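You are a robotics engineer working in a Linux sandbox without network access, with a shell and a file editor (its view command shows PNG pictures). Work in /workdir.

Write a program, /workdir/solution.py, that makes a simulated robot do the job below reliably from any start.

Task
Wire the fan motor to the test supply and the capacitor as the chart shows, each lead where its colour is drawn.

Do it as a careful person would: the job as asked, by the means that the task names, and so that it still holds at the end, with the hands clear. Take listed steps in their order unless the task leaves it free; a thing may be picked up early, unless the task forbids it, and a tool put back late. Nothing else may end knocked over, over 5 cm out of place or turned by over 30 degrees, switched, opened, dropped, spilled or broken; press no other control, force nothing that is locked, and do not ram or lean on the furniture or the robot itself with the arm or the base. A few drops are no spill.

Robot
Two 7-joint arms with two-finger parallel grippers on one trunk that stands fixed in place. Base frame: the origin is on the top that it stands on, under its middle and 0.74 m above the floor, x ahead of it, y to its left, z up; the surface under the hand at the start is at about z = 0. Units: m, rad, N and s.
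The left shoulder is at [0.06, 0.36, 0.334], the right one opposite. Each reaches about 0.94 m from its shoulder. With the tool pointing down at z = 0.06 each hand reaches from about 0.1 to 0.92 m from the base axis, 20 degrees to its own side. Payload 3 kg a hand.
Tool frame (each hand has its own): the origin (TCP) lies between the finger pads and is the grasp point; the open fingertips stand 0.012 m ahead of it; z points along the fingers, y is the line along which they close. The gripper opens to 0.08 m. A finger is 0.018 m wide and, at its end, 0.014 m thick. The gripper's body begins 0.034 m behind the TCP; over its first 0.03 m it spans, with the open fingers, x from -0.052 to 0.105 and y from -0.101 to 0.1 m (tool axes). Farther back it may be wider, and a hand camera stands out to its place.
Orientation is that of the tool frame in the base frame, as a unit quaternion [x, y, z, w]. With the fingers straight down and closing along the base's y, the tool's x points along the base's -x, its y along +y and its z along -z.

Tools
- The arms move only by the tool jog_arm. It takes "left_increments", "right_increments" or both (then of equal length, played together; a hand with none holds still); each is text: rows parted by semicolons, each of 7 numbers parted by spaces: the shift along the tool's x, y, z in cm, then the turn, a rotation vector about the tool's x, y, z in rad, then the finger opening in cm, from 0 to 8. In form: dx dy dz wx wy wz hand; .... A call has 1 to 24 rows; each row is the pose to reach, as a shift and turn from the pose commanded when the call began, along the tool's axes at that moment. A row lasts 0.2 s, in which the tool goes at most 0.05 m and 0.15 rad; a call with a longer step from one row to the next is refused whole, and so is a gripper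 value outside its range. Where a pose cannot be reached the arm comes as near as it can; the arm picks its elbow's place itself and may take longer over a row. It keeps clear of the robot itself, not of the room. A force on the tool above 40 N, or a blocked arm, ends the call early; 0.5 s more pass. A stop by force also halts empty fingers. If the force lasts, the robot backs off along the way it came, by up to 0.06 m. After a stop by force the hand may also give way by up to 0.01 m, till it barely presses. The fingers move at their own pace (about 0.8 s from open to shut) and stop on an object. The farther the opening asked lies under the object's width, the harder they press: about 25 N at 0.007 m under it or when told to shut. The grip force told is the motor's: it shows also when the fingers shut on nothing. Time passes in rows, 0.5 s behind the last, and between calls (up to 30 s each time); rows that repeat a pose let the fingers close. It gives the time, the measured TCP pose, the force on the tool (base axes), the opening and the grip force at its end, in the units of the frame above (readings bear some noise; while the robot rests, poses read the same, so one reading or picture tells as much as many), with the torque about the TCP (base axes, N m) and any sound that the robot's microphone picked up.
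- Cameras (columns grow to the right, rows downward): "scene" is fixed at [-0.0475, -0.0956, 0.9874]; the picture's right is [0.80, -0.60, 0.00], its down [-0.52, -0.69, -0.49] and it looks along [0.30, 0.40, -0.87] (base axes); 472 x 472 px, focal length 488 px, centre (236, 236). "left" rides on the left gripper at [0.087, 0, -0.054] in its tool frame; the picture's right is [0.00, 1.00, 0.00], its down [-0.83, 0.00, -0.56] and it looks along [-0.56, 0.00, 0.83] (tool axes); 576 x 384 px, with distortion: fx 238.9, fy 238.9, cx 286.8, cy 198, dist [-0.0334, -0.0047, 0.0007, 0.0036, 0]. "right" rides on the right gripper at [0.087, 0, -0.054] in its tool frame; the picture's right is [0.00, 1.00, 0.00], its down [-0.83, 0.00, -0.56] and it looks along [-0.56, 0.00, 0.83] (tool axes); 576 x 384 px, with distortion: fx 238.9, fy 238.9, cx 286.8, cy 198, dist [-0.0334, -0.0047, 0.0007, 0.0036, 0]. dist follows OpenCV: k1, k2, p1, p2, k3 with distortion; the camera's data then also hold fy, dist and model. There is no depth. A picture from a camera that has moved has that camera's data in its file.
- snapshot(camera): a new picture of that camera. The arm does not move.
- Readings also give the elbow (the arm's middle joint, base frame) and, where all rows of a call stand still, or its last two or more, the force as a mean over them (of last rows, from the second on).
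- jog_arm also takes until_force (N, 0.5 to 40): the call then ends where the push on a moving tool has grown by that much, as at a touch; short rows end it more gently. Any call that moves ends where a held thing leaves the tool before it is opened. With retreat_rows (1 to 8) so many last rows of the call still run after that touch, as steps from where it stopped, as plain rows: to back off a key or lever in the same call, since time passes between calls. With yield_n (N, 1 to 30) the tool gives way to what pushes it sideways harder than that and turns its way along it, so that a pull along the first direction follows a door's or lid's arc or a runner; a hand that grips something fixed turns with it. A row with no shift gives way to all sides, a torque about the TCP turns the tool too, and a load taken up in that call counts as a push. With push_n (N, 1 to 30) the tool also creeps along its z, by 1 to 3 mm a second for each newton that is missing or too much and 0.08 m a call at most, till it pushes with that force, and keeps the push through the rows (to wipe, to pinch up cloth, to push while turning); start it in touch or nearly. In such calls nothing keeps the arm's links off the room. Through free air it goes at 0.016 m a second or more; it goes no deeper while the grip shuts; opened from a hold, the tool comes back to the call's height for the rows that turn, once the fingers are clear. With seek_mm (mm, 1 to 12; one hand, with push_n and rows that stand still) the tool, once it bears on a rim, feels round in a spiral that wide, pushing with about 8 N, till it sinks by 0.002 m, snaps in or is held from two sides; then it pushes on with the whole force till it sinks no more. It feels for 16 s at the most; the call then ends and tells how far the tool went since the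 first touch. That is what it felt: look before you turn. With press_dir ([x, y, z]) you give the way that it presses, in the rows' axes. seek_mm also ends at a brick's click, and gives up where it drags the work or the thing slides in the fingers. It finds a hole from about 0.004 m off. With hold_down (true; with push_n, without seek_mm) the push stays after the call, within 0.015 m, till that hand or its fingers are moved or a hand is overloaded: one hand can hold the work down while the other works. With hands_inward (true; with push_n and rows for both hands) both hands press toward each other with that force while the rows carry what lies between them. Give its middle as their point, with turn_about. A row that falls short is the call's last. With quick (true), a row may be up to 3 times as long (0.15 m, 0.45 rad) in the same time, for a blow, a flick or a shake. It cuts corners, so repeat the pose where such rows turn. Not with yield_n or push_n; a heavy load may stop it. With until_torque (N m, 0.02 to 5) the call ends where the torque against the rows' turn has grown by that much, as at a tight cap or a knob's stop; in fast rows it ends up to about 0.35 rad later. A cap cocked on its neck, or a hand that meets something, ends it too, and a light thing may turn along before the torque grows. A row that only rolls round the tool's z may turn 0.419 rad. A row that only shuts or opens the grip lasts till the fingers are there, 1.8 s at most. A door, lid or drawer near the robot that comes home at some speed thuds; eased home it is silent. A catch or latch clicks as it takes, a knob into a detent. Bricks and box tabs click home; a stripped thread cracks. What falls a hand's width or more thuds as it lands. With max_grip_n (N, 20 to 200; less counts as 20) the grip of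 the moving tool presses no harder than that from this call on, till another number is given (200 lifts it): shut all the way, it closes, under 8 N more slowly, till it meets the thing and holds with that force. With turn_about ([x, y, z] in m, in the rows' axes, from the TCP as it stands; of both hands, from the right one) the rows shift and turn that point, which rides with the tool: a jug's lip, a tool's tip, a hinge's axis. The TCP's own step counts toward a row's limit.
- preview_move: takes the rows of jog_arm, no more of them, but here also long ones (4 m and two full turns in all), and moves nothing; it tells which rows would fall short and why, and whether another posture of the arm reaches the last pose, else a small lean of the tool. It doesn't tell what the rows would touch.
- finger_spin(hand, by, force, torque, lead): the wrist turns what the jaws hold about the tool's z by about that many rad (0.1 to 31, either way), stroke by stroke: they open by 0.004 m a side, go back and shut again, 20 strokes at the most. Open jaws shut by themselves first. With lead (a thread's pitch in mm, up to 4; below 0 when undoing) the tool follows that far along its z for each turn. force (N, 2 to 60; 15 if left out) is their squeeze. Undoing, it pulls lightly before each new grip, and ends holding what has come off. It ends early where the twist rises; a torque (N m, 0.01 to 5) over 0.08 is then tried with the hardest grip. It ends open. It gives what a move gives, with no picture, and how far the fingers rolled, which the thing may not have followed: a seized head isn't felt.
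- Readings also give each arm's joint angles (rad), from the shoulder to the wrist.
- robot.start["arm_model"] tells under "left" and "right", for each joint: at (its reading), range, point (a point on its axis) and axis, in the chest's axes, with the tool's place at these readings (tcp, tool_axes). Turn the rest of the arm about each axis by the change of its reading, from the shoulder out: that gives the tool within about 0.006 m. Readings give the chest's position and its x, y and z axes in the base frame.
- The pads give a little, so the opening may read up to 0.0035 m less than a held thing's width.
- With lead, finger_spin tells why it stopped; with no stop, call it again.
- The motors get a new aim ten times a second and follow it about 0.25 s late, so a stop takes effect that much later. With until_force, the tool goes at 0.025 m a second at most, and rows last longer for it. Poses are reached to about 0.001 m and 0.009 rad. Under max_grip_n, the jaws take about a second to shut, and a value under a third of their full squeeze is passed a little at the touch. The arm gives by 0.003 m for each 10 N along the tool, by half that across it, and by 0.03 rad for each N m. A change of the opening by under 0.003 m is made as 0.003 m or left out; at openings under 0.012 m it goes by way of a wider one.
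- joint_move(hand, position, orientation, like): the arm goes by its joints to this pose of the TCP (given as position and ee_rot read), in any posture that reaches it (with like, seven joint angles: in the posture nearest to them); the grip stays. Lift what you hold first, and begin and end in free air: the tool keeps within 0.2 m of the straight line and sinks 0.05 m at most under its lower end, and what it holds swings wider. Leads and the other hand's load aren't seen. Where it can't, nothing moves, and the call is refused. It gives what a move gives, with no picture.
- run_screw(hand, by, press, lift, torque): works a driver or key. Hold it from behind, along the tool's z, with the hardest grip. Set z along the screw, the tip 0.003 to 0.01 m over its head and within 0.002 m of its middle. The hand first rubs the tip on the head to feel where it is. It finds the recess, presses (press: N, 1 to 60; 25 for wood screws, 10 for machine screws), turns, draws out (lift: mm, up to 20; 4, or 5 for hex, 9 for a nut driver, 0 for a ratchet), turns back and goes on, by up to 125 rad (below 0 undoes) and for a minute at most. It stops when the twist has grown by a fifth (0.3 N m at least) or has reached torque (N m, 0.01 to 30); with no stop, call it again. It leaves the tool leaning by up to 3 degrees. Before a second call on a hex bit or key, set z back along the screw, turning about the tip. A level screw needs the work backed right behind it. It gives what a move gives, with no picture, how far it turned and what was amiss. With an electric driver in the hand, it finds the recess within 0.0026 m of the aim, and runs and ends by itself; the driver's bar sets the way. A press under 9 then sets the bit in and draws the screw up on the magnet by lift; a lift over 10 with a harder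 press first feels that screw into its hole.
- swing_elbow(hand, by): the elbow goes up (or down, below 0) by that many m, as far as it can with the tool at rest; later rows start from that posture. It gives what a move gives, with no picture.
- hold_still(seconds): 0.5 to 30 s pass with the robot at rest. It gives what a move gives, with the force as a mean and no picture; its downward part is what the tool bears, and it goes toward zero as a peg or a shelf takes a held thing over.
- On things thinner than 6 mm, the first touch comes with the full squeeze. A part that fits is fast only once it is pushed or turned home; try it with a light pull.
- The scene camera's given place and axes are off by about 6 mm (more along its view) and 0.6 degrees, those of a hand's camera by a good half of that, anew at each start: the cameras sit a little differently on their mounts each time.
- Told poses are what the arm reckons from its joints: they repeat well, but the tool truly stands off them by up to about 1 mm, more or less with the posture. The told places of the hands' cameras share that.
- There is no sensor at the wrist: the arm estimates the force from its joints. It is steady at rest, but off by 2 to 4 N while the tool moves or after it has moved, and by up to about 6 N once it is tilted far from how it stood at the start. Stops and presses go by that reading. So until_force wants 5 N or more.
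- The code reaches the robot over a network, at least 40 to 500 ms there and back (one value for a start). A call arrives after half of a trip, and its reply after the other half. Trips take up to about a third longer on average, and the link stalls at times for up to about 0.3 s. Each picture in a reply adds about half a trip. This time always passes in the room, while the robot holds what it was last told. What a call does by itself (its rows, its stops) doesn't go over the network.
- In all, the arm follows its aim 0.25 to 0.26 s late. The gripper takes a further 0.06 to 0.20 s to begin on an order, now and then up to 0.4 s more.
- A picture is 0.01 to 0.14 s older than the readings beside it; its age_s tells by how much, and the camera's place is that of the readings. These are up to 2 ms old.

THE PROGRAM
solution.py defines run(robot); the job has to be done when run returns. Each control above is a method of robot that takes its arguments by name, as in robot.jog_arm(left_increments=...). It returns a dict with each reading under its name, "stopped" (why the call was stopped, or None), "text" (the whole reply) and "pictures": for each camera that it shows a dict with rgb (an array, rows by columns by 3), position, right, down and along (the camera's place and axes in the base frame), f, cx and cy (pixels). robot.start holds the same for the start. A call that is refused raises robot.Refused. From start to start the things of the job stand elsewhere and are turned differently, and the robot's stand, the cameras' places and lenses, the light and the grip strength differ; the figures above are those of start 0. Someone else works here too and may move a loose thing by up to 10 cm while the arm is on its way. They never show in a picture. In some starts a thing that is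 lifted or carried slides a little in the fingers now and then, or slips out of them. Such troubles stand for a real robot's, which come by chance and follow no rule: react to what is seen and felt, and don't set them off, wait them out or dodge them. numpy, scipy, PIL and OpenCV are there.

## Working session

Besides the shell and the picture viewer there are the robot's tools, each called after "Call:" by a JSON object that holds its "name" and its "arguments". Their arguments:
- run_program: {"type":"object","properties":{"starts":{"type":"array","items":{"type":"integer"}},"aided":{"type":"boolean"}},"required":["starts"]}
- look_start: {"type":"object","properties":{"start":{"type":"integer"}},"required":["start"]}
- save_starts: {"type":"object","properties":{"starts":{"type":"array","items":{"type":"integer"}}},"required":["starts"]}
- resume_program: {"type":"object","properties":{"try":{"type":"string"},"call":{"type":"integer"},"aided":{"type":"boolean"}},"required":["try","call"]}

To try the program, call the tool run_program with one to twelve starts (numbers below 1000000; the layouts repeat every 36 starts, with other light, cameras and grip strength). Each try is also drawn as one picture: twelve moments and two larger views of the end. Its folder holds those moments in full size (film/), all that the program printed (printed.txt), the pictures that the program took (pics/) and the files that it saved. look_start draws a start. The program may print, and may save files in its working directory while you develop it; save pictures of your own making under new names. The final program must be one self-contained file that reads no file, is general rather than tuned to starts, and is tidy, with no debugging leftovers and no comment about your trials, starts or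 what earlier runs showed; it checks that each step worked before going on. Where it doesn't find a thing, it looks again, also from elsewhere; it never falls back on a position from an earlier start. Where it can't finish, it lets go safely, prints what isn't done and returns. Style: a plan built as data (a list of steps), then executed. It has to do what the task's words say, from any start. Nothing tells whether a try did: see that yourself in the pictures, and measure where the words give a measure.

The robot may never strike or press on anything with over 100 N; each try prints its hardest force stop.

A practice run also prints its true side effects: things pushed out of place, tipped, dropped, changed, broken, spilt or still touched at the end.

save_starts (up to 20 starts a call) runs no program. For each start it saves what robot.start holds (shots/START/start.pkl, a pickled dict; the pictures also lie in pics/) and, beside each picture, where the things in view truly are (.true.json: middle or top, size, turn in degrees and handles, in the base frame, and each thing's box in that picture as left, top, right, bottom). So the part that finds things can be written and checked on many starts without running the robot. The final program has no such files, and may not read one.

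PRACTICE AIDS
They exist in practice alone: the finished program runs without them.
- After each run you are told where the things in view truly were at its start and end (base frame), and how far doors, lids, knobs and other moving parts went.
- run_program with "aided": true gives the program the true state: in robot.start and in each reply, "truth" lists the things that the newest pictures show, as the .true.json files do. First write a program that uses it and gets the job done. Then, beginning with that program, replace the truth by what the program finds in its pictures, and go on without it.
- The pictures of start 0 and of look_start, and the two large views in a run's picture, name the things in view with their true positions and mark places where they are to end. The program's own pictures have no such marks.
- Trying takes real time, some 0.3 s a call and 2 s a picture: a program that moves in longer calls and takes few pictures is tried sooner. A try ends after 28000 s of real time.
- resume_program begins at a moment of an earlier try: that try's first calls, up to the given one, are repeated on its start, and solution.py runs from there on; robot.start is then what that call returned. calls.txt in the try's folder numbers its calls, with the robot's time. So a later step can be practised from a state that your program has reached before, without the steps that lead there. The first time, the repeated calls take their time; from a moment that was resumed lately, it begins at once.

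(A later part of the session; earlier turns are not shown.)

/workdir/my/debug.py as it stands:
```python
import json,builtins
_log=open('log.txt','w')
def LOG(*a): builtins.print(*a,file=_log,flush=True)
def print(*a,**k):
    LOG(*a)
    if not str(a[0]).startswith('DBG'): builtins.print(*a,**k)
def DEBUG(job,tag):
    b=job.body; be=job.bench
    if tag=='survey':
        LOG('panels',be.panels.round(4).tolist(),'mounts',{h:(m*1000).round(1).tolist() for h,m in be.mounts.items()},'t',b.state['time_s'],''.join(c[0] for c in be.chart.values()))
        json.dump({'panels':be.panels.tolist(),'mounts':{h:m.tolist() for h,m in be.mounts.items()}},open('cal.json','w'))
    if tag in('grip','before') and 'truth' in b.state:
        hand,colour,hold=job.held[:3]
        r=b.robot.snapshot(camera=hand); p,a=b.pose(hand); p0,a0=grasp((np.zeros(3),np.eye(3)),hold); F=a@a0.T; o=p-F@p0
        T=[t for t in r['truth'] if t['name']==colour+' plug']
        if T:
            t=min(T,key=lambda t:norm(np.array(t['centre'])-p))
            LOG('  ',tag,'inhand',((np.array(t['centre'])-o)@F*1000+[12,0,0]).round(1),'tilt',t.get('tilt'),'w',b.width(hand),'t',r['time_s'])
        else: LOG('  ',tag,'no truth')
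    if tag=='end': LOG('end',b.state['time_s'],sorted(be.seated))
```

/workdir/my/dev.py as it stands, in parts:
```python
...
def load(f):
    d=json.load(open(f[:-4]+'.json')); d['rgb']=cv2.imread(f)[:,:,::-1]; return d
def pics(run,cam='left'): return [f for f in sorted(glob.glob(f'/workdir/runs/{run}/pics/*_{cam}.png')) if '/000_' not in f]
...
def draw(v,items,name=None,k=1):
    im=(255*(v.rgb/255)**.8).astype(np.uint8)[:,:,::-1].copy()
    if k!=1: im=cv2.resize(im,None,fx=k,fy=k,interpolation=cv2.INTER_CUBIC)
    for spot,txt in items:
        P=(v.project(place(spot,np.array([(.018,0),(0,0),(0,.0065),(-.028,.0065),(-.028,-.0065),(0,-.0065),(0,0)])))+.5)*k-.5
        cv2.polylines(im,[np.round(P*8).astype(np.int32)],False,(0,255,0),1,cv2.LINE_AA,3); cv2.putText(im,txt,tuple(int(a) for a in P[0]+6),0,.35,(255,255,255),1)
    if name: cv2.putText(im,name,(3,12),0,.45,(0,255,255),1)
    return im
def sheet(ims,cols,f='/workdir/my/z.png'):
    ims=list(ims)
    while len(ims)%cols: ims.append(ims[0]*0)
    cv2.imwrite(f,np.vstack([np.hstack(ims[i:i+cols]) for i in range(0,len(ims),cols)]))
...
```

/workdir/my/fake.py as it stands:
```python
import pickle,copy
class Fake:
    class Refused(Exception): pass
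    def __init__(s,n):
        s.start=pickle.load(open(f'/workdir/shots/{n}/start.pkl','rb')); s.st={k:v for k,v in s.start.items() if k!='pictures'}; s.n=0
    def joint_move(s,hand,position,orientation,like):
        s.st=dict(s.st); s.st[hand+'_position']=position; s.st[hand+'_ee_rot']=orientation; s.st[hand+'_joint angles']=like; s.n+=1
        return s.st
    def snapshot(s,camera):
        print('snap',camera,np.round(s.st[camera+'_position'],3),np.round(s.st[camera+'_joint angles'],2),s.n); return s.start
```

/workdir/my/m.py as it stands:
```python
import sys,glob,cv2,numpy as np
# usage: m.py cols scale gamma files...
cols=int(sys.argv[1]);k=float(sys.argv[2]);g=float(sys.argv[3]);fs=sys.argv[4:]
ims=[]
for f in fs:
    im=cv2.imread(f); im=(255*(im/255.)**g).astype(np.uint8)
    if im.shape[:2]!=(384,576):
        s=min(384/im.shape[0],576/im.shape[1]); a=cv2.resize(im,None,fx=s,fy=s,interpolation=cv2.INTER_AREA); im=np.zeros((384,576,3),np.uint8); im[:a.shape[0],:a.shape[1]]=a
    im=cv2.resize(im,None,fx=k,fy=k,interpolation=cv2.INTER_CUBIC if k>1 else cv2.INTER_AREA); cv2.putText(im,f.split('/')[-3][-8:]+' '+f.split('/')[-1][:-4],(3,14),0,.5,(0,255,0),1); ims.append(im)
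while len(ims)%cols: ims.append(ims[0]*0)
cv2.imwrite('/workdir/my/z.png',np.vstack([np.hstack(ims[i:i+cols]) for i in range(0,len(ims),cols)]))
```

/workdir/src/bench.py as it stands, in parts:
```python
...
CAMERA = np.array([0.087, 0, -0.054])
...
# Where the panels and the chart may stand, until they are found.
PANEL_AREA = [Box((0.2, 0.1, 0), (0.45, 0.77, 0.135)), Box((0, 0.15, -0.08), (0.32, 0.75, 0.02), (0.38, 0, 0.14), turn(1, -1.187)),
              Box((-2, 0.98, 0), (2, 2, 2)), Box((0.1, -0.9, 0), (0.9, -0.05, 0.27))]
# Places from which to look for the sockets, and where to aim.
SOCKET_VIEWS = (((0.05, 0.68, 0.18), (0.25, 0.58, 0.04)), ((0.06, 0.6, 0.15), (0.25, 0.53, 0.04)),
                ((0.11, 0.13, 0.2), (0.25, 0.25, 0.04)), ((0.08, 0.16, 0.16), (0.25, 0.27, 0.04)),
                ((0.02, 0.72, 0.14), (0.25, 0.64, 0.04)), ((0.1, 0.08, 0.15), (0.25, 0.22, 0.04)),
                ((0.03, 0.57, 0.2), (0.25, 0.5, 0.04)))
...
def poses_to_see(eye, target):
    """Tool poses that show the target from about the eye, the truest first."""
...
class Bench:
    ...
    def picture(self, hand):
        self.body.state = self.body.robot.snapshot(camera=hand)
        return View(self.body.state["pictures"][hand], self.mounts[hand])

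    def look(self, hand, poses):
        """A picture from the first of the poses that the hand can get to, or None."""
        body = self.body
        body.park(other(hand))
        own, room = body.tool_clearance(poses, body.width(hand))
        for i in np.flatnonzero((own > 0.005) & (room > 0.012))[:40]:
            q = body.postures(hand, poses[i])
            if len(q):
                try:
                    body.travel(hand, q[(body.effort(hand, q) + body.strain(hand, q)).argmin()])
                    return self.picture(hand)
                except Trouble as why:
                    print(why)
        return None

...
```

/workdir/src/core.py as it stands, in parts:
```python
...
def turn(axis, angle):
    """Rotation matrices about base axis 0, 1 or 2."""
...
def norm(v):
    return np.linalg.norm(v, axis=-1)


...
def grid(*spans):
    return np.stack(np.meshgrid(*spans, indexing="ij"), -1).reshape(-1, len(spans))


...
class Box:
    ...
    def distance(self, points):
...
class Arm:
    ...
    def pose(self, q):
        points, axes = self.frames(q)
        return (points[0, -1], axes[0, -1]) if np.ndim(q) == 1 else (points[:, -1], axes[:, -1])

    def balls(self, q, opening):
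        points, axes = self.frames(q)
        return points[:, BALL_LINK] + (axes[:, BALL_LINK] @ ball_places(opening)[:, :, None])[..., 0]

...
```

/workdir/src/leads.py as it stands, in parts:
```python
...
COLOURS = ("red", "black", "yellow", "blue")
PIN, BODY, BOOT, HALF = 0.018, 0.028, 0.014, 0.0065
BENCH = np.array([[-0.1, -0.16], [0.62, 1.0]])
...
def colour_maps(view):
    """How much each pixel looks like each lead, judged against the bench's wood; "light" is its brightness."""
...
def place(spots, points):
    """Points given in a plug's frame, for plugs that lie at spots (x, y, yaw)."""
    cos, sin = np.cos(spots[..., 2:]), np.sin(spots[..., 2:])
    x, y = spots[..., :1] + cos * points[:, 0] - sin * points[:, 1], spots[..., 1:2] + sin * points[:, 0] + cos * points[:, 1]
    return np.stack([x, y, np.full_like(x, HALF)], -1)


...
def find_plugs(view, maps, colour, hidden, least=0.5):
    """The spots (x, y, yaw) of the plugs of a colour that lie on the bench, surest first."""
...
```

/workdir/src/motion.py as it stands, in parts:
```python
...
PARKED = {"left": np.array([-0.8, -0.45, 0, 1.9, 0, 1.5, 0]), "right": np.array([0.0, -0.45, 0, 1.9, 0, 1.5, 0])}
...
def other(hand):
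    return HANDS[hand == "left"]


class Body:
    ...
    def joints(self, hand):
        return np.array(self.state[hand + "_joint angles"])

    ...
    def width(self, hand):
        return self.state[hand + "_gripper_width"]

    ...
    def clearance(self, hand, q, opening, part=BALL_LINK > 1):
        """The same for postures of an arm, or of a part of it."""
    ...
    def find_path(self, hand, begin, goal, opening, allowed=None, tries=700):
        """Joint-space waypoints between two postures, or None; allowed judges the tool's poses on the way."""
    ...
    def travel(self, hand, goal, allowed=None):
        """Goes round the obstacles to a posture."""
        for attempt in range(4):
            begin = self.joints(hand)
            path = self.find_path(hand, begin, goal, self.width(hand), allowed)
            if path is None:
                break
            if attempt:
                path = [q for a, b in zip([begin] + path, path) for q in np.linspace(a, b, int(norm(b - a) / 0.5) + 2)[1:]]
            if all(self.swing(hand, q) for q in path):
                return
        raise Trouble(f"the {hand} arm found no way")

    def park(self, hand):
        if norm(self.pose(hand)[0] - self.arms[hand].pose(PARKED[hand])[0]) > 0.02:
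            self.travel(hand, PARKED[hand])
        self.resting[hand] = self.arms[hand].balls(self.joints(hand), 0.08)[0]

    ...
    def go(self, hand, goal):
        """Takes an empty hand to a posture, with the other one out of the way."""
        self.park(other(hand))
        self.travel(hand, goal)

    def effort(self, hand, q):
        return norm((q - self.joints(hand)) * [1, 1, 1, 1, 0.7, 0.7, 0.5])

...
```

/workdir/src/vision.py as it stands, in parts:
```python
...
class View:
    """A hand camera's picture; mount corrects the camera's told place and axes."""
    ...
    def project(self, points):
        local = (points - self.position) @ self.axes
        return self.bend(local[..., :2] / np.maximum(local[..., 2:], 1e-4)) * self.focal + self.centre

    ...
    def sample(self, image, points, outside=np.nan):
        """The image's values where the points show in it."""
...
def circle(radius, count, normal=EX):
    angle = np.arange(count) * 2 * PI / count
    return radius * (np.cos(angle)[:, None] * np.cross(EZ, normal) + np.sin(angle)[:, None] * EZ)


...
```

Call:
{"name": "run_program", "arguments": {"starts": [5,16], "aided": true}}

```text
start 5: the program crashed; ended at 3 s after 2 calls; force stops 0; side effects: none; picture: runs/015_start5/film.png
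truly, at the start (base frame, m): black patch lead middle [0.111, 0.849, 0.003]; black plug middle [0.102, 0.735, 0.007], turned -171.0 degrees; black plug middle [0.154, 0.744, 0.007], turned -171.0 degrees; red patch lead middle [0.399, 0.865, 0.003]; red plug middle [0.39, 0.751, 0.007], turned -171.0 degrees; red plug middle [0.442, 0.759, 0.007], turned -171.0 degrees; blue patch lead middle [0.264, -0.008, 0.003]; blue plug middle [0.3, 0.1, 0.007], turned -32.0 degrees; blue plug middle [0.344, 0.073, 0.007], turned -32.0 degrees
truly, at the end (base frame, m): black patch lead middle [0.111, 0.849, 0.003]; black plug middle [0.102, 0.735, 0.007], turned -171.0 degrees; black plug middle [0.154, 0.744, 0.007], turned -171.0 degrees; red patch lead middle [0.399, 0.865, 0.003]; red plug middle [0.39, 0.751, 0.007], turned -171.0 degrees; red plug middle [0.442, 0.759, 0.007], turned -171.0 degrees; blue patch lead middle [0.264, -0.008, 0.003]; blue plug middle [0.3, 0.1, 0.007], turned -32.0 degrees; blue plug middle [0.344, 0.073, 0.007], turned -32.0 degrees
Traceback (most recent call last):
  File "src/task", line 204, in run
  File "src/bench", line 102, in survey
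  File "src/motion", line 179, in park
  File "src/motion", line 175, in travel
<run_path>.Trouble: the right arm found no way

start 16: the program crashed; ended at 3 s after 2 calls; force stops 0; side effects: none; picture: runs/015_start16/film.png
truly, at the start (base frame, m): black patch lead middle [0.086, 0.771, 0.003]; black plug middle [0.092, 0.657, 0.007], turned -164.0 degrees; black plug middle [0.142, 0.671, 0.007], turned -164.0 degrees; red patch lead middle [0.163, 0.825, 0.003]; red plug middle [0.193, 0.715, 0.007], turned -151.0 degrees; red plug middle [0.239, 0.74, 0.007], turned -151.0 degrees; yellow patch lead middle [0.148, 0.112, 0.003]; yellow plug middle [0.065, 0.192, 0.007], turned 26.0 degrees; yellow plug middle [0.112, 0.215, 0.007], turned 26.0 degrees; blue patch lead middle [0.232, 0.051, 0.003]; blue plug middle [0.159, 0.138, 0.007], turned 27.0 degrees; blue plug middle [0.205, 0.162, 0.007], turned 27.0 degrees
truly, at the end (base frame, m): black patch lead middle [0.086, 0.771, 0.003]; black plug middle [0.092, 0.657, 0.007], turned -164.0 degrees; black plug middle [0.142, 0.671, 0.007], turned -164.0 degrees; red patch lead middle [0.163, 0.825, 0.003]; red plug middle [0.193, 0.715, 0.007], turned -151.0 degrees; red plug middle [0.239, 0.74, 0.007], turned -151.0 degrees; yellow patch lead middle [0.148, 0.112, 0.003]; yellow plug middle [0.065, 0.192, 0.007], turned 26.0 degrees; yellow plug middle [0.112, 0.215, 0.007], turned 26.0 degrees; blue patch lead middle [0.232, 0.051, 0.003]; blue plug middle [0.159, 0.138, 0.007], turned 27.0 degrees; blue plug middle [0.205, 0.162, 0.007], turned 27.0 degrees
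Traceback (most recent call last):
  File "src/task", line 204, in run
  File "src/bench", line 102, in survey
  File "src/motion", line 179, in park
  File "src/motion", line 175, in travel
<run_path>.Trouble: the right arm found no way
```

```bash
cd /workdir && cat > my/t3.py <<'E'
exec(open('/workdir/my/dev.py').read())
for n in (0,5,16,4,10,2):
    j=Job(Fake(n)); b=j.body
    for h in HANDS: print(n,h,b.pose(h)[0],b.joints(h),np.round(b.clearance(h,b.joints(h),.03),3).ravel(),np.round(b.clearance(h,PARKED[h],.03),3).ravel(), [round(float((x.distance(b.arms[h].balls(b.joints(h),.03)[0])-RADII).min()),3) for x in PANEL_AREA])
E
OMP_NUM_THREADS=1 python my/t3.py
```

```text
0 left [0.4178 0.4769 0.3854] [-0.262 -0.571 -0.045  2.485 -0.026  1.227 -0.293] [0.116 0.006] [0.124 0.161] [0.057, 0.006, 0.403, 0.288]
0 right [0.4849 0.0123 0.3957] [ 0.627  0.014  0.093  1.887 -0.002  1.241  0.721] [0.131 0.026] [0.124 0.015] [0.259, 0.039, 0.867, -0.043]
5 left [0.4392 0.508  0.3323] [-0.374 -0.428  0.     2.512  0.     1.058 -0.374] [ 0.112 -0.033] [0.124 0.161] [0.057, -0.033, 0.371, 0.29]
5 right [0.4787 0.0789 0.4003] [ 0.726  0.145  0.089  1.709 -0.012  1.29   0.819] [ 0.13  -0.009] [0.124 0.015] [0.254, -0.009, 0.8, -0.043]
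16 left [0.0692 0.7799 0.415 ] [-1.504 -0.438 -0.038  2.306 -0.017  1.274 -1.534] [0.114 0.099] [0.124 0.161] [0.057, 0.219, 0.099, 0.329]
16 right [0.4811 0.0634 0.3702] [ 0.709  0.126  0.084  1.812 -0.01   1.204  0.796] [ 0.134 -0.013] [0.124 0.015] [0.225, -0.013, 0.815, -0.043]
4 left [0.3778 0.5556 0.4053] [-0.539 -0.588 -0.01   2.447 -0.007  1.281 -0.546] [0.116 0.051] [0.124 0.161] [0.057, 0.051, 0.323, 0.296]
4 right [0.5244 0.0439 0.35  ] [ 0.635  0.192  0.087  1.775 -0.017  1.175  0.728] [0.134 0.006] [0.124 0.015] [0.218, 0.006, 0.835, -0.043]
10 left [0.4119 0.4265 0.4149] [-0.147 -0.641 -0.031  2.459 -0.019  1.323 -0.169] [0.119 0.025] [0.124 0.161] [0.057, 0.025, 0.453, 0.287]
10 right [0.4822 0.0527 0.3987] [ 0.686  0.093  0.093  1.78  -0.009  1.269  0.78 ] [ 0.13 -0.  ] [0.124 0.016] [0.255, -0.0, 0.826, -0.043]
2 left [0.2909 0.4311 0.3531] [ 0.084 -1.127 -0.304  2.84  -0.278  1.417 -0.005] [0.065 0.112] [0.124 0.161] [0.057, 0.112, 0.448, 0.288]
2 right [0.4767 0.088  0.3567] [ 0.747  0.178  0.08   1.775 -0.014  1.19   0.833] [ 0.133 -0.029] [0.124 0.016] [0.212, -0.029, 0.791, -0.043]
```

```bash
cd /workdir && python - <<'E'
s=open('/workdir/src/bench.py').read()
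s=s.replace('''PANEL_AREA = [Box((0.2, 0.1, 0), (0.45, 0.77, 0.135)), Box((0, 0.15, -0.08), (0.32, 0.75, 0.02), (0.38, 0, 0.14), turn(1, -1.187)),
              Box((-2, 0.98, 0), (2, 2, 2)), Box((0.1, -0.9, 0), (0.9, -0.05, 0.27))]''','''PANEL_AREA = [Box((0.2, 0.12, 0), (0.45, 0.76, 0.135)),
              Box((0, 0.17, -0.07), (0.3, 0.71, 0), (0.36, 0, 0.14), turn(1, -np.radians(68))),
              Box((-2, 0.98, 0), (2, 2, 2)), Box((0.15, -0.9, 0), (0.9, -0.08, 0.15)), Box((0.35, -0.9, 0), (0.9, -0.05, 0.27))]''')
open('/workdir/src/bench.py','w').write(s)
E
cat > my/t3.py <<'E'
exec(open('/workdir/my/dev.py').read())
for n in range(0,36):
    f=Fake(n); f.snapshot=lambda camera:{**f.st,'pictures':f.start['pictures']}
    j=Job(f); b=j.body; b.state=dict(b.state); 
    for h in HANDS: b.state[h+'_gripper_width']=f.st[h+'_gripper_width']=.03
    t=time.time(); b.park('right'); o=[f.n]
    for eye,tg in SOCKET_VIEWS[:(7 if n<3 else 1)]:
        v=j.bench.look('left',poses_to_see(eye,tg)); p,a=b.pose('left'); o.append((f.n,v is not None,round(float(norm(p+a@CAMERA-eye)),2)))
    print(n,o,round(time.time()-t,1),end=' | ')
E
OMP_NUM_THREADS=1 python my/t3.py
```

```text
the left arm found no way
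the left arm found no way
the left arm found no way
the left arm found no way
the left arm found no way
0 [1, (2, True, 0.0), (4, True, 0.0), (9, True, 0.0), (10, True, 0.07), (16, True, 0.0), (20, True, 0.02), (24, True, 0.04)] 8.8 | the left arm found no way
the left arm found no way
the left arm found no way
the left arm found no way
the left arm found no way
the left arm found no way
the left arm found no way
1 [1, (2, True, 0.0), (4, True, 0.0), (8, True, 0.0), (9, True, 0.07), (14, True, 0.0), (14, False, 0.65), (16, True, 0.02)] 9.5 | the left arm found no way
the left arm found no way
the left arm found no way
the left arm found no way
the left arm found no way
2 [1, (2, True, 0.0), (4, True, 0.0), (9, True, 0.0), (10, True, 0.07), (16, True, 0.0), (20, True, 0.02), (25, True, 0.04)] 8.6 | 3 [1, (2, True, 0.0)] 0.0 | 4 [1, (2, True, 0.0)] 0.0 | 5 [1, (2, True, 0.0)] 0.0 | 6 [1, (2, True, 0.0)] 0.0 | 7 [1, (2, True, 0.0)] 0.0 | 8 [1, (2, True, 0.0)] 0.0 | 9 [1, (2, True, 0.0)] 0.0 | 10 [1, (2, True, 0.0)] 0.0 | 11 [1, (2, True, 0.0)] 0.0 | 12 [1, (2, True, 0.0)] 0.0 | 13 [1, (2, True, 0.0)] 0.0 | 14 [1, (2, True, 0.0)] 0.0 | 15 [1, (2, True, 0.0)] 0.0 | 16 [1, (2, True, 0.0)] 0.0 | 17 [1, (2, True, 0.0)] 0.0 | 18 [1, (2, True, 0.0)] 0.0 | 19 [1, (2, True, 0.0)] 0.0 | 20 [1, (2, True, 0.0)] 0.0 | 21 [1, (2, True, 0.0)] 0.0 | 22 [1, (2, True, 0.0)] 0.0 | 23 [1, (2, True, 0.0)] 0.0 | 24 [1, (2, True, 0.0)] 0.0 | 25 [1, (2, True, 0.0)] 0.0 | 26 [1, (2, True, 0.0)] 0.0 | 27 [1, (2, True, 0.0)] 0.0 | 28 [1, (2, True, 0.0)] 0.0 | 29 [1, (2, True, 0.0)] 0.0 | 30 [1, (2, True, 0.0)] 0.0 | 31 [1, (2, True, 0.0)] 0.0 | 32 [1, (2, True, 0.0)] 0.0 | 33 [1, (2, True, 0.0)] 0.0 | 34 [1, (2, True, 0.0)] 0.0 | 35 [1, (2, True, 0.0)] 0.0 | 
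```

```bash
cd /workdir && python - <<'E'
s=open('/workdir/src/motion.py').read()
s=s.replace('''        self.park(other(hand))
        self.travel(hand, goal)
''','''        self.park(other(hand))
        if self.find_path(hand, self.joints(hand), goal, self.width(hand), tries=150) is None:
            self.park(hand)
        self.travel(hand, goal)
''')
open('/workdir/src/motion.py','w').write(s)
s=open('/workdir/src/bench.py').read()
s=s.replace("body.travel(hand, q[(body.effort","body.go(hand, q[(body.effort")
open('/workdir/src/bench.py','w').write(s)
E
sed -i 's/range(0,36)/range(0,3)/' my/t3.py; OMP_NUM_THREADS=1 python my/t3.py
```

```text
the left arm found no way
0 [1, (2, True, 0.0), (4, True, 0.0), (9, True, 0.0), (10, True, 0.07), (14, True, 0.0), (18, True, 0.02), (24, True, 0.02)] 5.2 | 1 [1, (2, True, 0.0), (4, True, 0.0), (8, True, 0.0), (9, True, 0.07), (19, True, 0.0), (31, True, 0.02), (37, True, 0.02)] 6.9 | the left arm found no way
2 [1, (2, True, 0.0), (4, True, 0.0), (9, True, 0.0), (10, True, 0.07), (14, True, 0.0), (18, True, 0.02), (24, True, 0.02)] 5.4 | 
```

```bash
cd /workdir && python - <<'E'
s=open('/workdir/src/motion.py').read()
s=s.replace('''        if self.find_path(hand, self.joints(hand), goal, self.width(hand), tries=150) is None:
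            self.park(hand)
''','')
s=s.replace('''            path = self.find_path(hand, begin, goal, self.width(hand), allowed)
            if path is None:
                break
''','''            path = self.find_path(hand, begin, goal, self.width(hand), allowed, 200 if allowed is None else 1500)
            if path is None and allowed is None:
                legs = [self.find_path(hand, *ends, self.width(hand)) for ends in ((begin, PARKED[hand]), (PARKED[hand], goal))]
                path = None if None in legs else legs[0] + legs[1]
            if path is None:
                break
''')
open('/workdir/src/motion.py','w').write(s)
E
OMP_NUM_THREADS=1 python my/t3.py
```

```text
the left arm found no way
0 [1, (2, True, 0.0), (4, True, 0.0), (10, True, 0.0), (11, True, 0.07), (17, True, 0.0), (21, True, 0.02), (25, True, 0.02)] 6.4 | 1 [1, (2, True, 0.0), (4, True, 0.0), (9, True, 0.0), (10, True, 0.07), (20, True, 0.0), (32, True, 0.02), (36, True, 0.02)] 6.0 | the left arm found no way
2 [1, (2, True, 0.0), (4, True, 0.0), (10, True, 0.0), (11, True, 0.07), (16, True, 0.0), (20, True, 0.02), (24, True, 0.02)] 6.2 | 
```

Call:
{"name": "run_program", "arguments": {"starts": [16], "aided": true}}

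```text
start 16: the program crashed; ended at 6 s after 4 calls; force stops 0; side effects: none; picture: runs/016_start16/film.png
truly, at the start (base frame, m): black patch lead middle [0.086, 0.771, 0.003]; black plug middle [0.092, 0.657, 0.007], turned -164.0 degrees; black plug middle [0.142, 0.671, 0.007], turned -164.0 degrees; red patch lead middle [0.163, 0.825, 0.003]; red plug middle [0.193, 0.715, 0.007], turned -151.0 degrees; red plug middle [0.239, 0.74, 0.007], turned -151.0 degrees; yellow patch lead middle [0.148, 0.112, 0.003]; yellow plug middle [0.065, 0.192, 0.007], turned 26.0 degrees; yellow plug middle [0.112, 0.215, 0.007], turned 26.0 degrees; blue patch lead middle [0.232, 0.051, 0.003]; blue plug middle [0.159, 0.138, 0.007], turned 27.0 degrees; blue plug middle [0.205, 0.162, 0.007], turned 27.0 degrees
truly, at the end (base frame, m): black patch lead middle [0.086, 0.771, 0.003]; black plug middle [0.092, 0.657, 0.007], turned -164.0 degrees; black plug middle [0.142, 0.671, 0.007], turned -164.0 degrees; red patch lead middle [0.163, 0.825, 0.003]; red plug middle [0.193, 0.715, 0.007], turned -151.0 degrees; red plug middle [0.239, 0.74, 0.007], turned -151.0 degrees; yellow patch lead middle [0.148, 0.112, 0.003]; yellow plug middle [0.065, 0.192, 0.007], turned 26.0 degrees; yellow plug middle [0.112, 0.215, 0.007], turned 26.0 degrees; blue patch lead middle [0.232, 0.051, 0.003]; blue plug middle [0.159, 0.138, 0.007], turned 27.0 degrees; blue plug middle [0.205, 0.162, 0.007], turned 27.0 degrees
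Traceback (most recent call last):
  File "src/task", line 204, in run
  File "src/bench", line 104, in survey
  File "src/bench", line 126, in pads
  File "src/motion", line 31, in pose
KeyError: 'right_position'
```

```bash
cd /workdir && python - <<'E'
s=open('/workdir/src/bench.py').read()
s=s.replace('''        self.body.state = self.body.robot.snapshot(camera=hand)
        return View(self.body.state["pictures"][hand], self.mounts[hand])''','''        return View(self.body.robot.snapshot(camera=hand)["pictures"][hand], self.mounts[hand])''')
open('/workdir/src/bench.py','w').write(s)
s=open('/workdir/my/debug.py').read()
s=s.replace("'truth' in b.state","'truth' in b.robot.start")
open('/workdir/my/debug.py','w').write(s)
E
```

```text
(no output)
```

Call:
{"name": "run_program", "arguments": {"starts": [16], "aided": true}}

```text
start 16: the program crashed; ended at 62 s after 30 calls; force stops 0; side effects: rt yellow lead b is still touched; picture: runs/017_start16/film.png
truly, at the start (base frame, m): black patch lead middle [0.086, 0.771, 0.003]; black plug middle [0.092, 0.657, 0.007], turned -164.0 degrees; black plug middle [0.142, 0.671, 0.007], turned -164.0 degrees; red patch lead middle [0.163, 0.825, 0.003]; red plug middle [0.193, 0.715, 0.007], turned -151.0 degrees; red plug middle [0.239, 0.74, 0.007], turned -151.0 degrees; yellow patch lead middle [0.148, 0.112, 0.003]; yellow plug middle [0.065, 0.192, 0.007], turned 26.0 degrees; yellow plug middle [0.112, 0.215, 0.007], turned 26.0 degrees; blue patch lead middle [0.232, 0.051, 0.003]; blue plug middle [0.159, 0.138, 0.007], turned 27.0 degrees; blue plug middle [0.205, 0.162, 0.007], turned 27.0 degrees
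truly, at the end (base frame, m): black patch lead middle [0.086, 0.771, 0.003]; black plug middle [0.092, 0.657, 0.007], turned -164.0 degrees; black plug middle [0.142, 0.671, 0.007], turned -164.0 degrees; red patch lead middle [0.163, 0.825, 0.003]; red plug middle [0.193, 0.715, 0.007], turned -151.0 degrees; red plug middle [0.239, 0.74, 0.007], turned -151.0 degrees; yellow patch lead middle [0.148, 0.112, 0.003]; yellow plug middle [0.065, 0.192, 0.007], turned 26.0 degrees; yellow plug middle [0.112, 0.215, 0.007], turned 27.0 degrees; blue plug middle [0.159, 0.138, 0.007], turned 27.0 degrees; blue plug middle [0.205, 0.162, 0.007], turned 27.0 degrees
Traceback (most recent call last):
  File "src/task", line 208, in run
  File "src/task", line 191, in plug_in
  File "src/task", line 142, in pick
  File "my/debug", line 18, in DEBUG
KeyError: 'time_s'
```

```bash
cd /workdir && sed -i "s/r\['time_s'\]/b.state['time_s']/" my/debug.py; cat runs/017_start16/log.txt
```

```text
panels [[0.2608, 0.6457], [0.2602, 0.4903], [0.2604, 0.2252]] mounts {'left': [-5.7, -0.1, -3.7, 9.2, -0.3, -8.9], 'right': [0.4, -2.1, -6.4, 0.1, 1.2, 2.7]} t 38.0 rbbrybyb
DBG route yellow left 0 10 0.02 cost 4.6 path 2
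```

Call:
{"name": "run_program", "arguments": {"starts": [16], "aided": true}}

```text
start 16: the program ran to its end; ended at 389 s after 188 calls; force stops 0; side effects: none; picture: runs/018_start16/film.png
truly, at the start (base frame, m): black patch lead middle [0.086, 0.771, 0.003]; black plug middle [0.092, 0.657, 0.007], turned -164.0 degrees; black plug middle [0.142, 0.671, 0.007], turned -164.0 degrees; red patch lead middle [0.163, 0.825, 0.003]; red plug middle [0.193, 0.715, 0.007], turned -151.0 degrees; red plug middle [0.239, 0.74, 0.007], turned -151.0 degrees; yellow patch lead middle [0.148, 0.112, 0.003]; yellow plug middle [0.065, 0.192, 0.007], turned 26.0 degrees; yellow plug middle [0.112, 0.215, 0.007], turned 26.0 degrees; blue patch lead middle [0.232, 0.051, 0.003]; blue plug middle [0.159, 0.138, 0.007], turned 27.0 degrees; blue plug middle [0.205, 0.162, 0.007], turned 27.0 degrees
truly, at the end (base frame, m): black patch lead middle [0.142, 0.597, 0.02]; black plug middle [0.248, 0.55, 0.042], turned -90.0 degrees; black plug middle [0.248, 0.625, 0.042], turned -90.0 degrees; red patch lead middle [0.218, 0.549, 0.042]; red plug middle [0.248, 0.665, 0.042], turned -90.0 degrees; red plug middle [0.248, 0.51, 0.042], turned -90.0 degrees; yellow patch lead middle [0.217, 0.352, 0.034]; yellow plug middle [0.248, 0.47, 0.042], turned -90.0 degrees; yellow plug middle [0.248, 0.245, 0.042], turned -90.0 degrees; blue patch lead middle [0.128, 0.187, 0.014]; blue plug middle [0.248, 0.205, 0.042], turned -90.0 degrees; blue plug middle [0.225, 0.169, 0.007], turned -79.0 degrees
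no route START [[0.237, 0.172, 0.198]]
no blue plug is in START
```

```bash
cd /workdir && cat runs/018_start16/log.txt
```

```text
panels [[0.2611, 0.6461], [0.2609, 0.4906], [0.2602, 0.2258]] mounts {'left': [-5.9, -0.1, -3.5, 7.9, 2.7, -9.8], 'right': [-0.7, -1.5, -6.8, 0.0, 1.1, 3.4]} t 38.0 rbbrybyb
DBG route yellow left 0 10 0.02 cost 4.7 path 2
   grip inhand [0.3 0.2 0.5] tilt 90 w 0.0121 t 59.5
   before inhand [ 0.4 -0.1 -0.3] tilt 91 w 0.0124 t 70.5
DBG push FEED [ 0.4 -1.   0.4] True stopped in row 3 (left hand): it sank and bears again, or is held from two sides; the comm
DBG route yellow left 0 10 0.016 cost 4.9 path None
DBG route yellow left 0 10 0.016 cost 5.4 path 5
DBG swing off left [-0.5  -0.    0.49  0.01  0.03  0.   -0.04]
   grip inhand [ 1.1 -0.4  0.8] tilt 90 w 0.0121 t 120.4
   before inhand [ 0.9 -0.2  0.4] tilt 90 w 0.0124 t 135.1
DBG push LINK [-1.4 -0.5 -0.1] True stopped in row 3 (left hand): it sank and bears again, or is held from two sides; the comm
DBG route blue left 0 10 0.016 cost 5.6 path 1
   grip inhand [-0.1 -0.3  0.2] tilt 90 w 0.0121 t 186.9
   before inhand [-0.5 -0.  -0. ] tilt 90 w 0.0124 t 194.2
DBG push OUT [ 1.  -1.   0.5] True stopped in row 3 (left hand): it sank and bears again, or is held from two sides; the comm
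no route START [[0.237, 0.172, 0.198]]
no blue plug is in START
DBG route red left 1 35 0.016 cost 1.5 path 1
   grip inhand [0.6 0.3 0.3] tilt 90 w 0.0124 t 234.5
   before inhand [ 0.8  0.  -1. ] tilt 90 w 0.0124 t 241.4
DBG push LIVE [-0.8 -1.   0.4] True stopped in row 3 (left hand): it sank and bears again, or is held from two sides; the comm
DBG route red left 1 35 0.016 cost 4.7 path 2
   grip inhand [ 1.1 -0.   0.4] tilt 90 w 0.0124 t 273.8
   before inhand [ 1.8 -0.8 -0. ] tilt 90 w 0.0124 t 284.3
DBG push MAIN [-1.9  0.1  0.6] True stopped in row 3 (left hand): it sank and bears again, or is held from two sides; the comm
DBG route black left 1 35 0.016 cost 2.7 path 2
   grip inhand [ 1.9 -0.3  1.1] tilt 90 w 0.0124 t 320.7
DBG refused left [0.37, -0.56, -1.66, 2.8, 2.26, 0.01, -0.56] [-0.1, 0.0, -1.25, 2.58, 1.48, 0.6, -0.37] [0.043, 0.034] it found no way there; nothing moved
   before inhand [2.  0.  1.3] tilt 91 w 0.0124 t 332.7
DBG push NEUTRAL [-2.5 -0.9 -0. ] True stopped in row 3 (left hand): it sank and bears again, or is held from two sides; the comm
DBG route black left 1 35 0.016 cost 3.1 path 2
   grip inhand [ 2.1 -0.1  0.8] tilt 90 w 0.0124 t 358.4
DBG refused left [0.42, -0.82, -1.81, 2.74, 2.56, -0.3, -0.83] [0.2, 0.03, -1.51, 2.76, 1.65, 0.37, -0.89] [0.042, 0.034] it found no way there; nothing moved
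   before inhand [0.8 0.1 0.7] tilt 90 w 0.0124 t 371.4
DBG push COMMON [-1.3 -0.4  0.5] True stopped in row 3 (left hand): it sank and bears again, or is held from two sides; the comm
end 389.3 ['COMMON', 'FEED', 'LINK', 'LIVE', 'MAIN', 'NEUTRAL', 'OUT']
```

View /workdir/runs/018_start16/film.png

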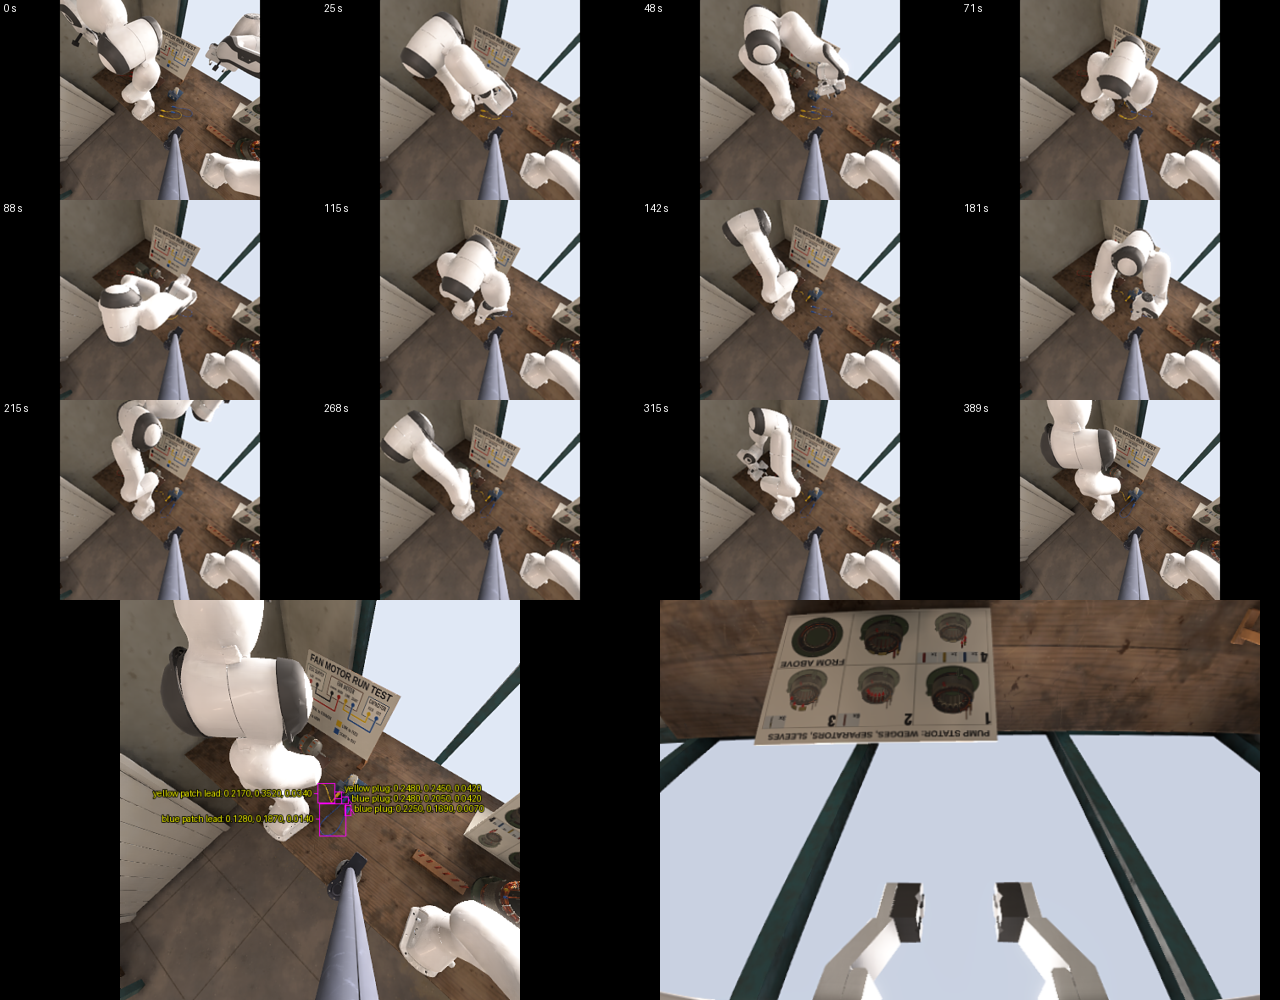

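```bash
cd /workdir && ls runs/018_start16/pics/ | grep png | tr '\n' ' '; f=$(ls runs/018_start16/pics/*_left.png | sed -n '11p;15p;19p;20p;22p;24p;28p;32p;35p'); python my/m.py 3 0.8 0.7 $f
```

```text
000_left.png 000_right.png 000_scene.png 005_right.png 007_left.png 011_left.png 018_left.png 020_left.png 024_left.png 027_left.png 034_left.png 039_left.png 046_left.png 058_left.png 071_left.png 076_left.png 086_left.png 101_left.png 109_left.png 113_left.png 118_left.png 125_left.png 132_left.png 137_left.png 141_left.png 146_left.png 153_left.png 157_left.png 161_left.png 168_left.png 175_left.png 179_left.png 184_left.png 188_left.png 197_left.png 203_left.png 207_left.png 211_left.png 220_left.png 
```

View /workdir/my/z.png

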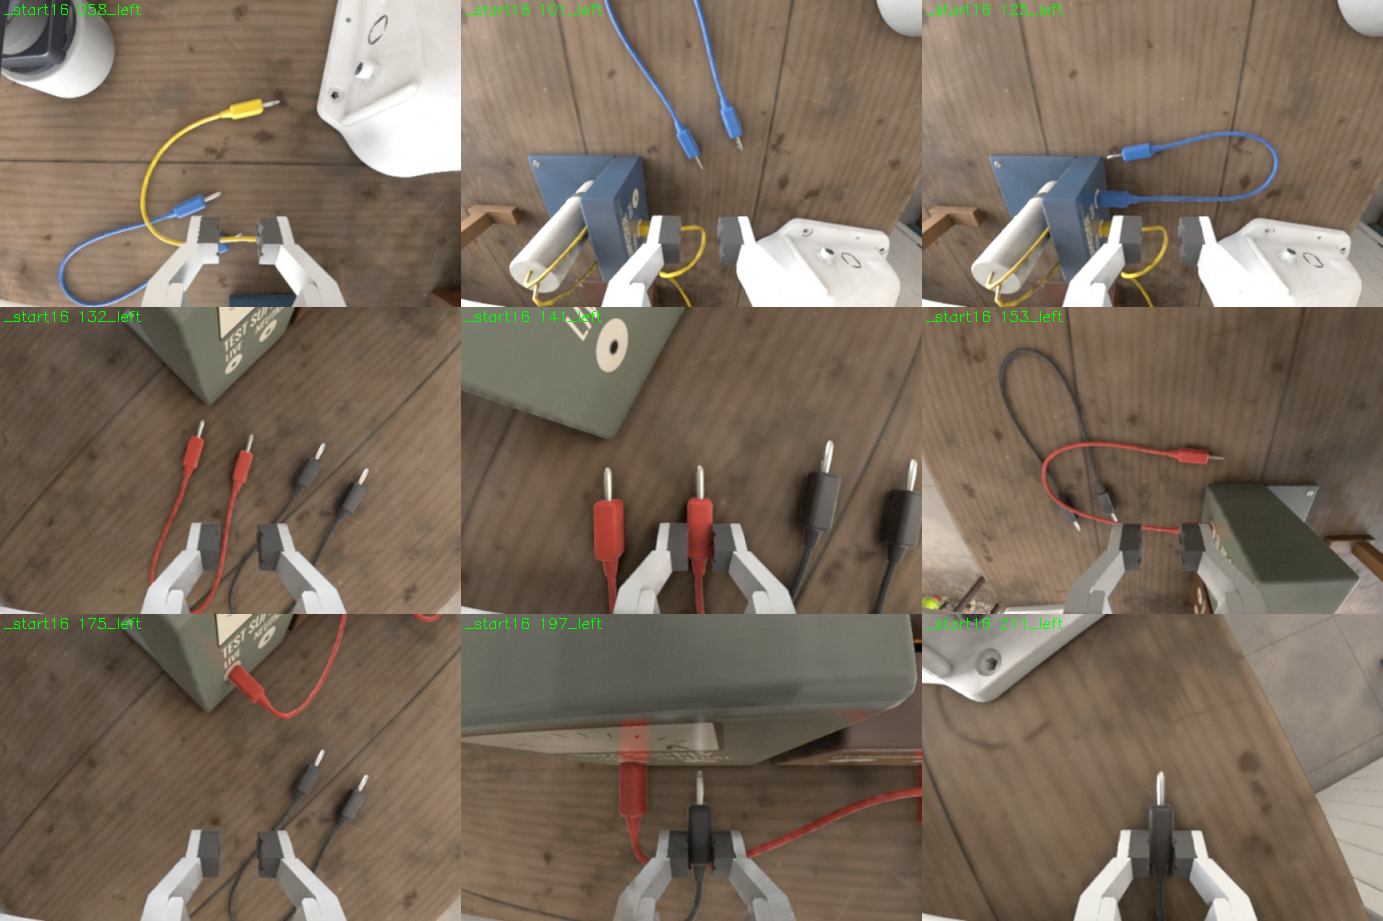

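```bash
cd /workdir && cat >> src/leads.py <<'E'


def cable_match(view, image, spots):
    """How well a cable shows at the spots (x, y, yaw), running along their yaw."""
    points = place(spots, grid((-0.004, 0, 0.004), (-0.006, 0, 0.006))) - (HALF - CABLE) * EZ
    values = view.sample(image, points, 0.0).reshape(spots.shape[:-1] + (3, 3))
    return (values[..., 1] - (values[..., 0] + values[..., 2]) / 2).mean(-1)


def trace_cable(view, image, spot):
    """Spots a centimetre apart along the cable that leaves a plug's boot, as far as it shows; they point to the plug."""
    trails = np.r_[place(spot, np.array([(-BODY - BOOT, 0)]))[0, :2], spot[2]][None, None]
    scores, bends = np.zeros((1, 1)), np.linspace(-0.45, 0.45, 13)
    for _ in range(25):
        last = np.repeat(trails[:, -1], len(bends), 0)
        bend = np.tile(bends, len(trails))
        way = last[:, 2] + bend / 2
        steps = last + np.c_[-0.01 * np.cos(way), -0.01 * np.sin(way), bend]
        total = np.repeat(scores[:, -1], len(bends)) + cable_match(view, image, steps) - 0.2 - 1.2 * bend ** 2
        order = np.argsort(-total)
        kept = order[np.sort(np.unique(np.round(steps[order] / [0.0012, 0.0012, 0.1]), axis=0, return_index=True)[1])[:60]]
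        trails = np.concatenate([trails[kept // len(bends)], steps[kept, None]], 1)
        scores = np.c_[scores[kept // len(bends)], total[kept]]
    best, end = np.unravel_index(scores.argmax(), scores.shape)
    return trails[best, 1:end + 1]


def fit_cable(view, image, spot):
    """The spot on a cable that is nearest to the given one, or None."""
    side, bend = grid(np.arange(-0.02, 0.021, 0.001), np.arange(-0.5, 0.51, 0.05)).T
    spots = spot + np.c_[-side * np.sin(spot[2]), side * np.cos(spot[2]), bend]
    along = np.c_[np.cos(spots[:, 2]), np.sin(spots[:, 2]), 0 * side]
    match = np.mean([cable_match(view, image, spots + along * step) for step in (-0.012, 0, 0.012)], 0)
    best = (match - 8 * np.abs(side) - 0.1 * np.abs(bend)).argmax()
    return spots[best] if match[best] > 0.3 else None
E
sed -i 's/^PIN, BODY, BOOT, HALF = 0.018, 0.028, 0.014, 0.0065/PIN, BODY, BOOT, HALF, CABLE = 0.018, 0.028, 0.014, 0.0065, 0.003/' src/leads.py
cat > my/t4.py <<'E'
exec(open('/workdir/my/dev.py').read())
ims=[]
cal=json.load(open('/workdir/runs/018_start16/cal.json'))
F=[(f'/workdir/runs/018_start16/pics/{k}_left.png',np.array(cal['mounts']['left'])) for k in ('034','058','125','153')]+[(pics(f'007_start{n}')[0],np.zeros(6)) for n in (1,2,6,8,11)]
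for f,m in F:
    v=View(load(f),m); M=colour_maps(v); it=[]; T=[]; t=time.time()
    for c in COLOURS:
        for s,sc in find_plugs(v,M,c,lambda p:np.zeros(len(p),bool),.63)[:2]:
            it.append((s,f'{sc:.2f}')); T.append(trace_cable(v,M[c],s))
    im=draw(v,it,f[-22:]); print(round(time.time()-t,2),[len(x) for x in T])
    for tr in T:
        for p in v.project(np.c_[tr[:,:2],np.full(len(tr),CABLE)]): cv2.circle(im,tuple(int(round(a)) for a in p),1,(255,255,255),-1)
    ims.append(cv2.resize(im,None,fx=.85,fy=.85,interpolation=cv2.INTER_AREA))
sheet(ims,3)
E
OMP_NUM_THREADS=1 python my/t4.py
```

```text
0.45 [8, 8, 0, 0]
0.48 [25, 25]
0.59 [0, 12, 25, 0]
0.38 [25]
0.52 [25, 25, 8, 15]
0.46 [25, 25, 8, 7]
0.51 [25, 25, 8, 10]
0.56 [25, 25, 11, 7]
0.55 [25, 25, 13, 10]
```

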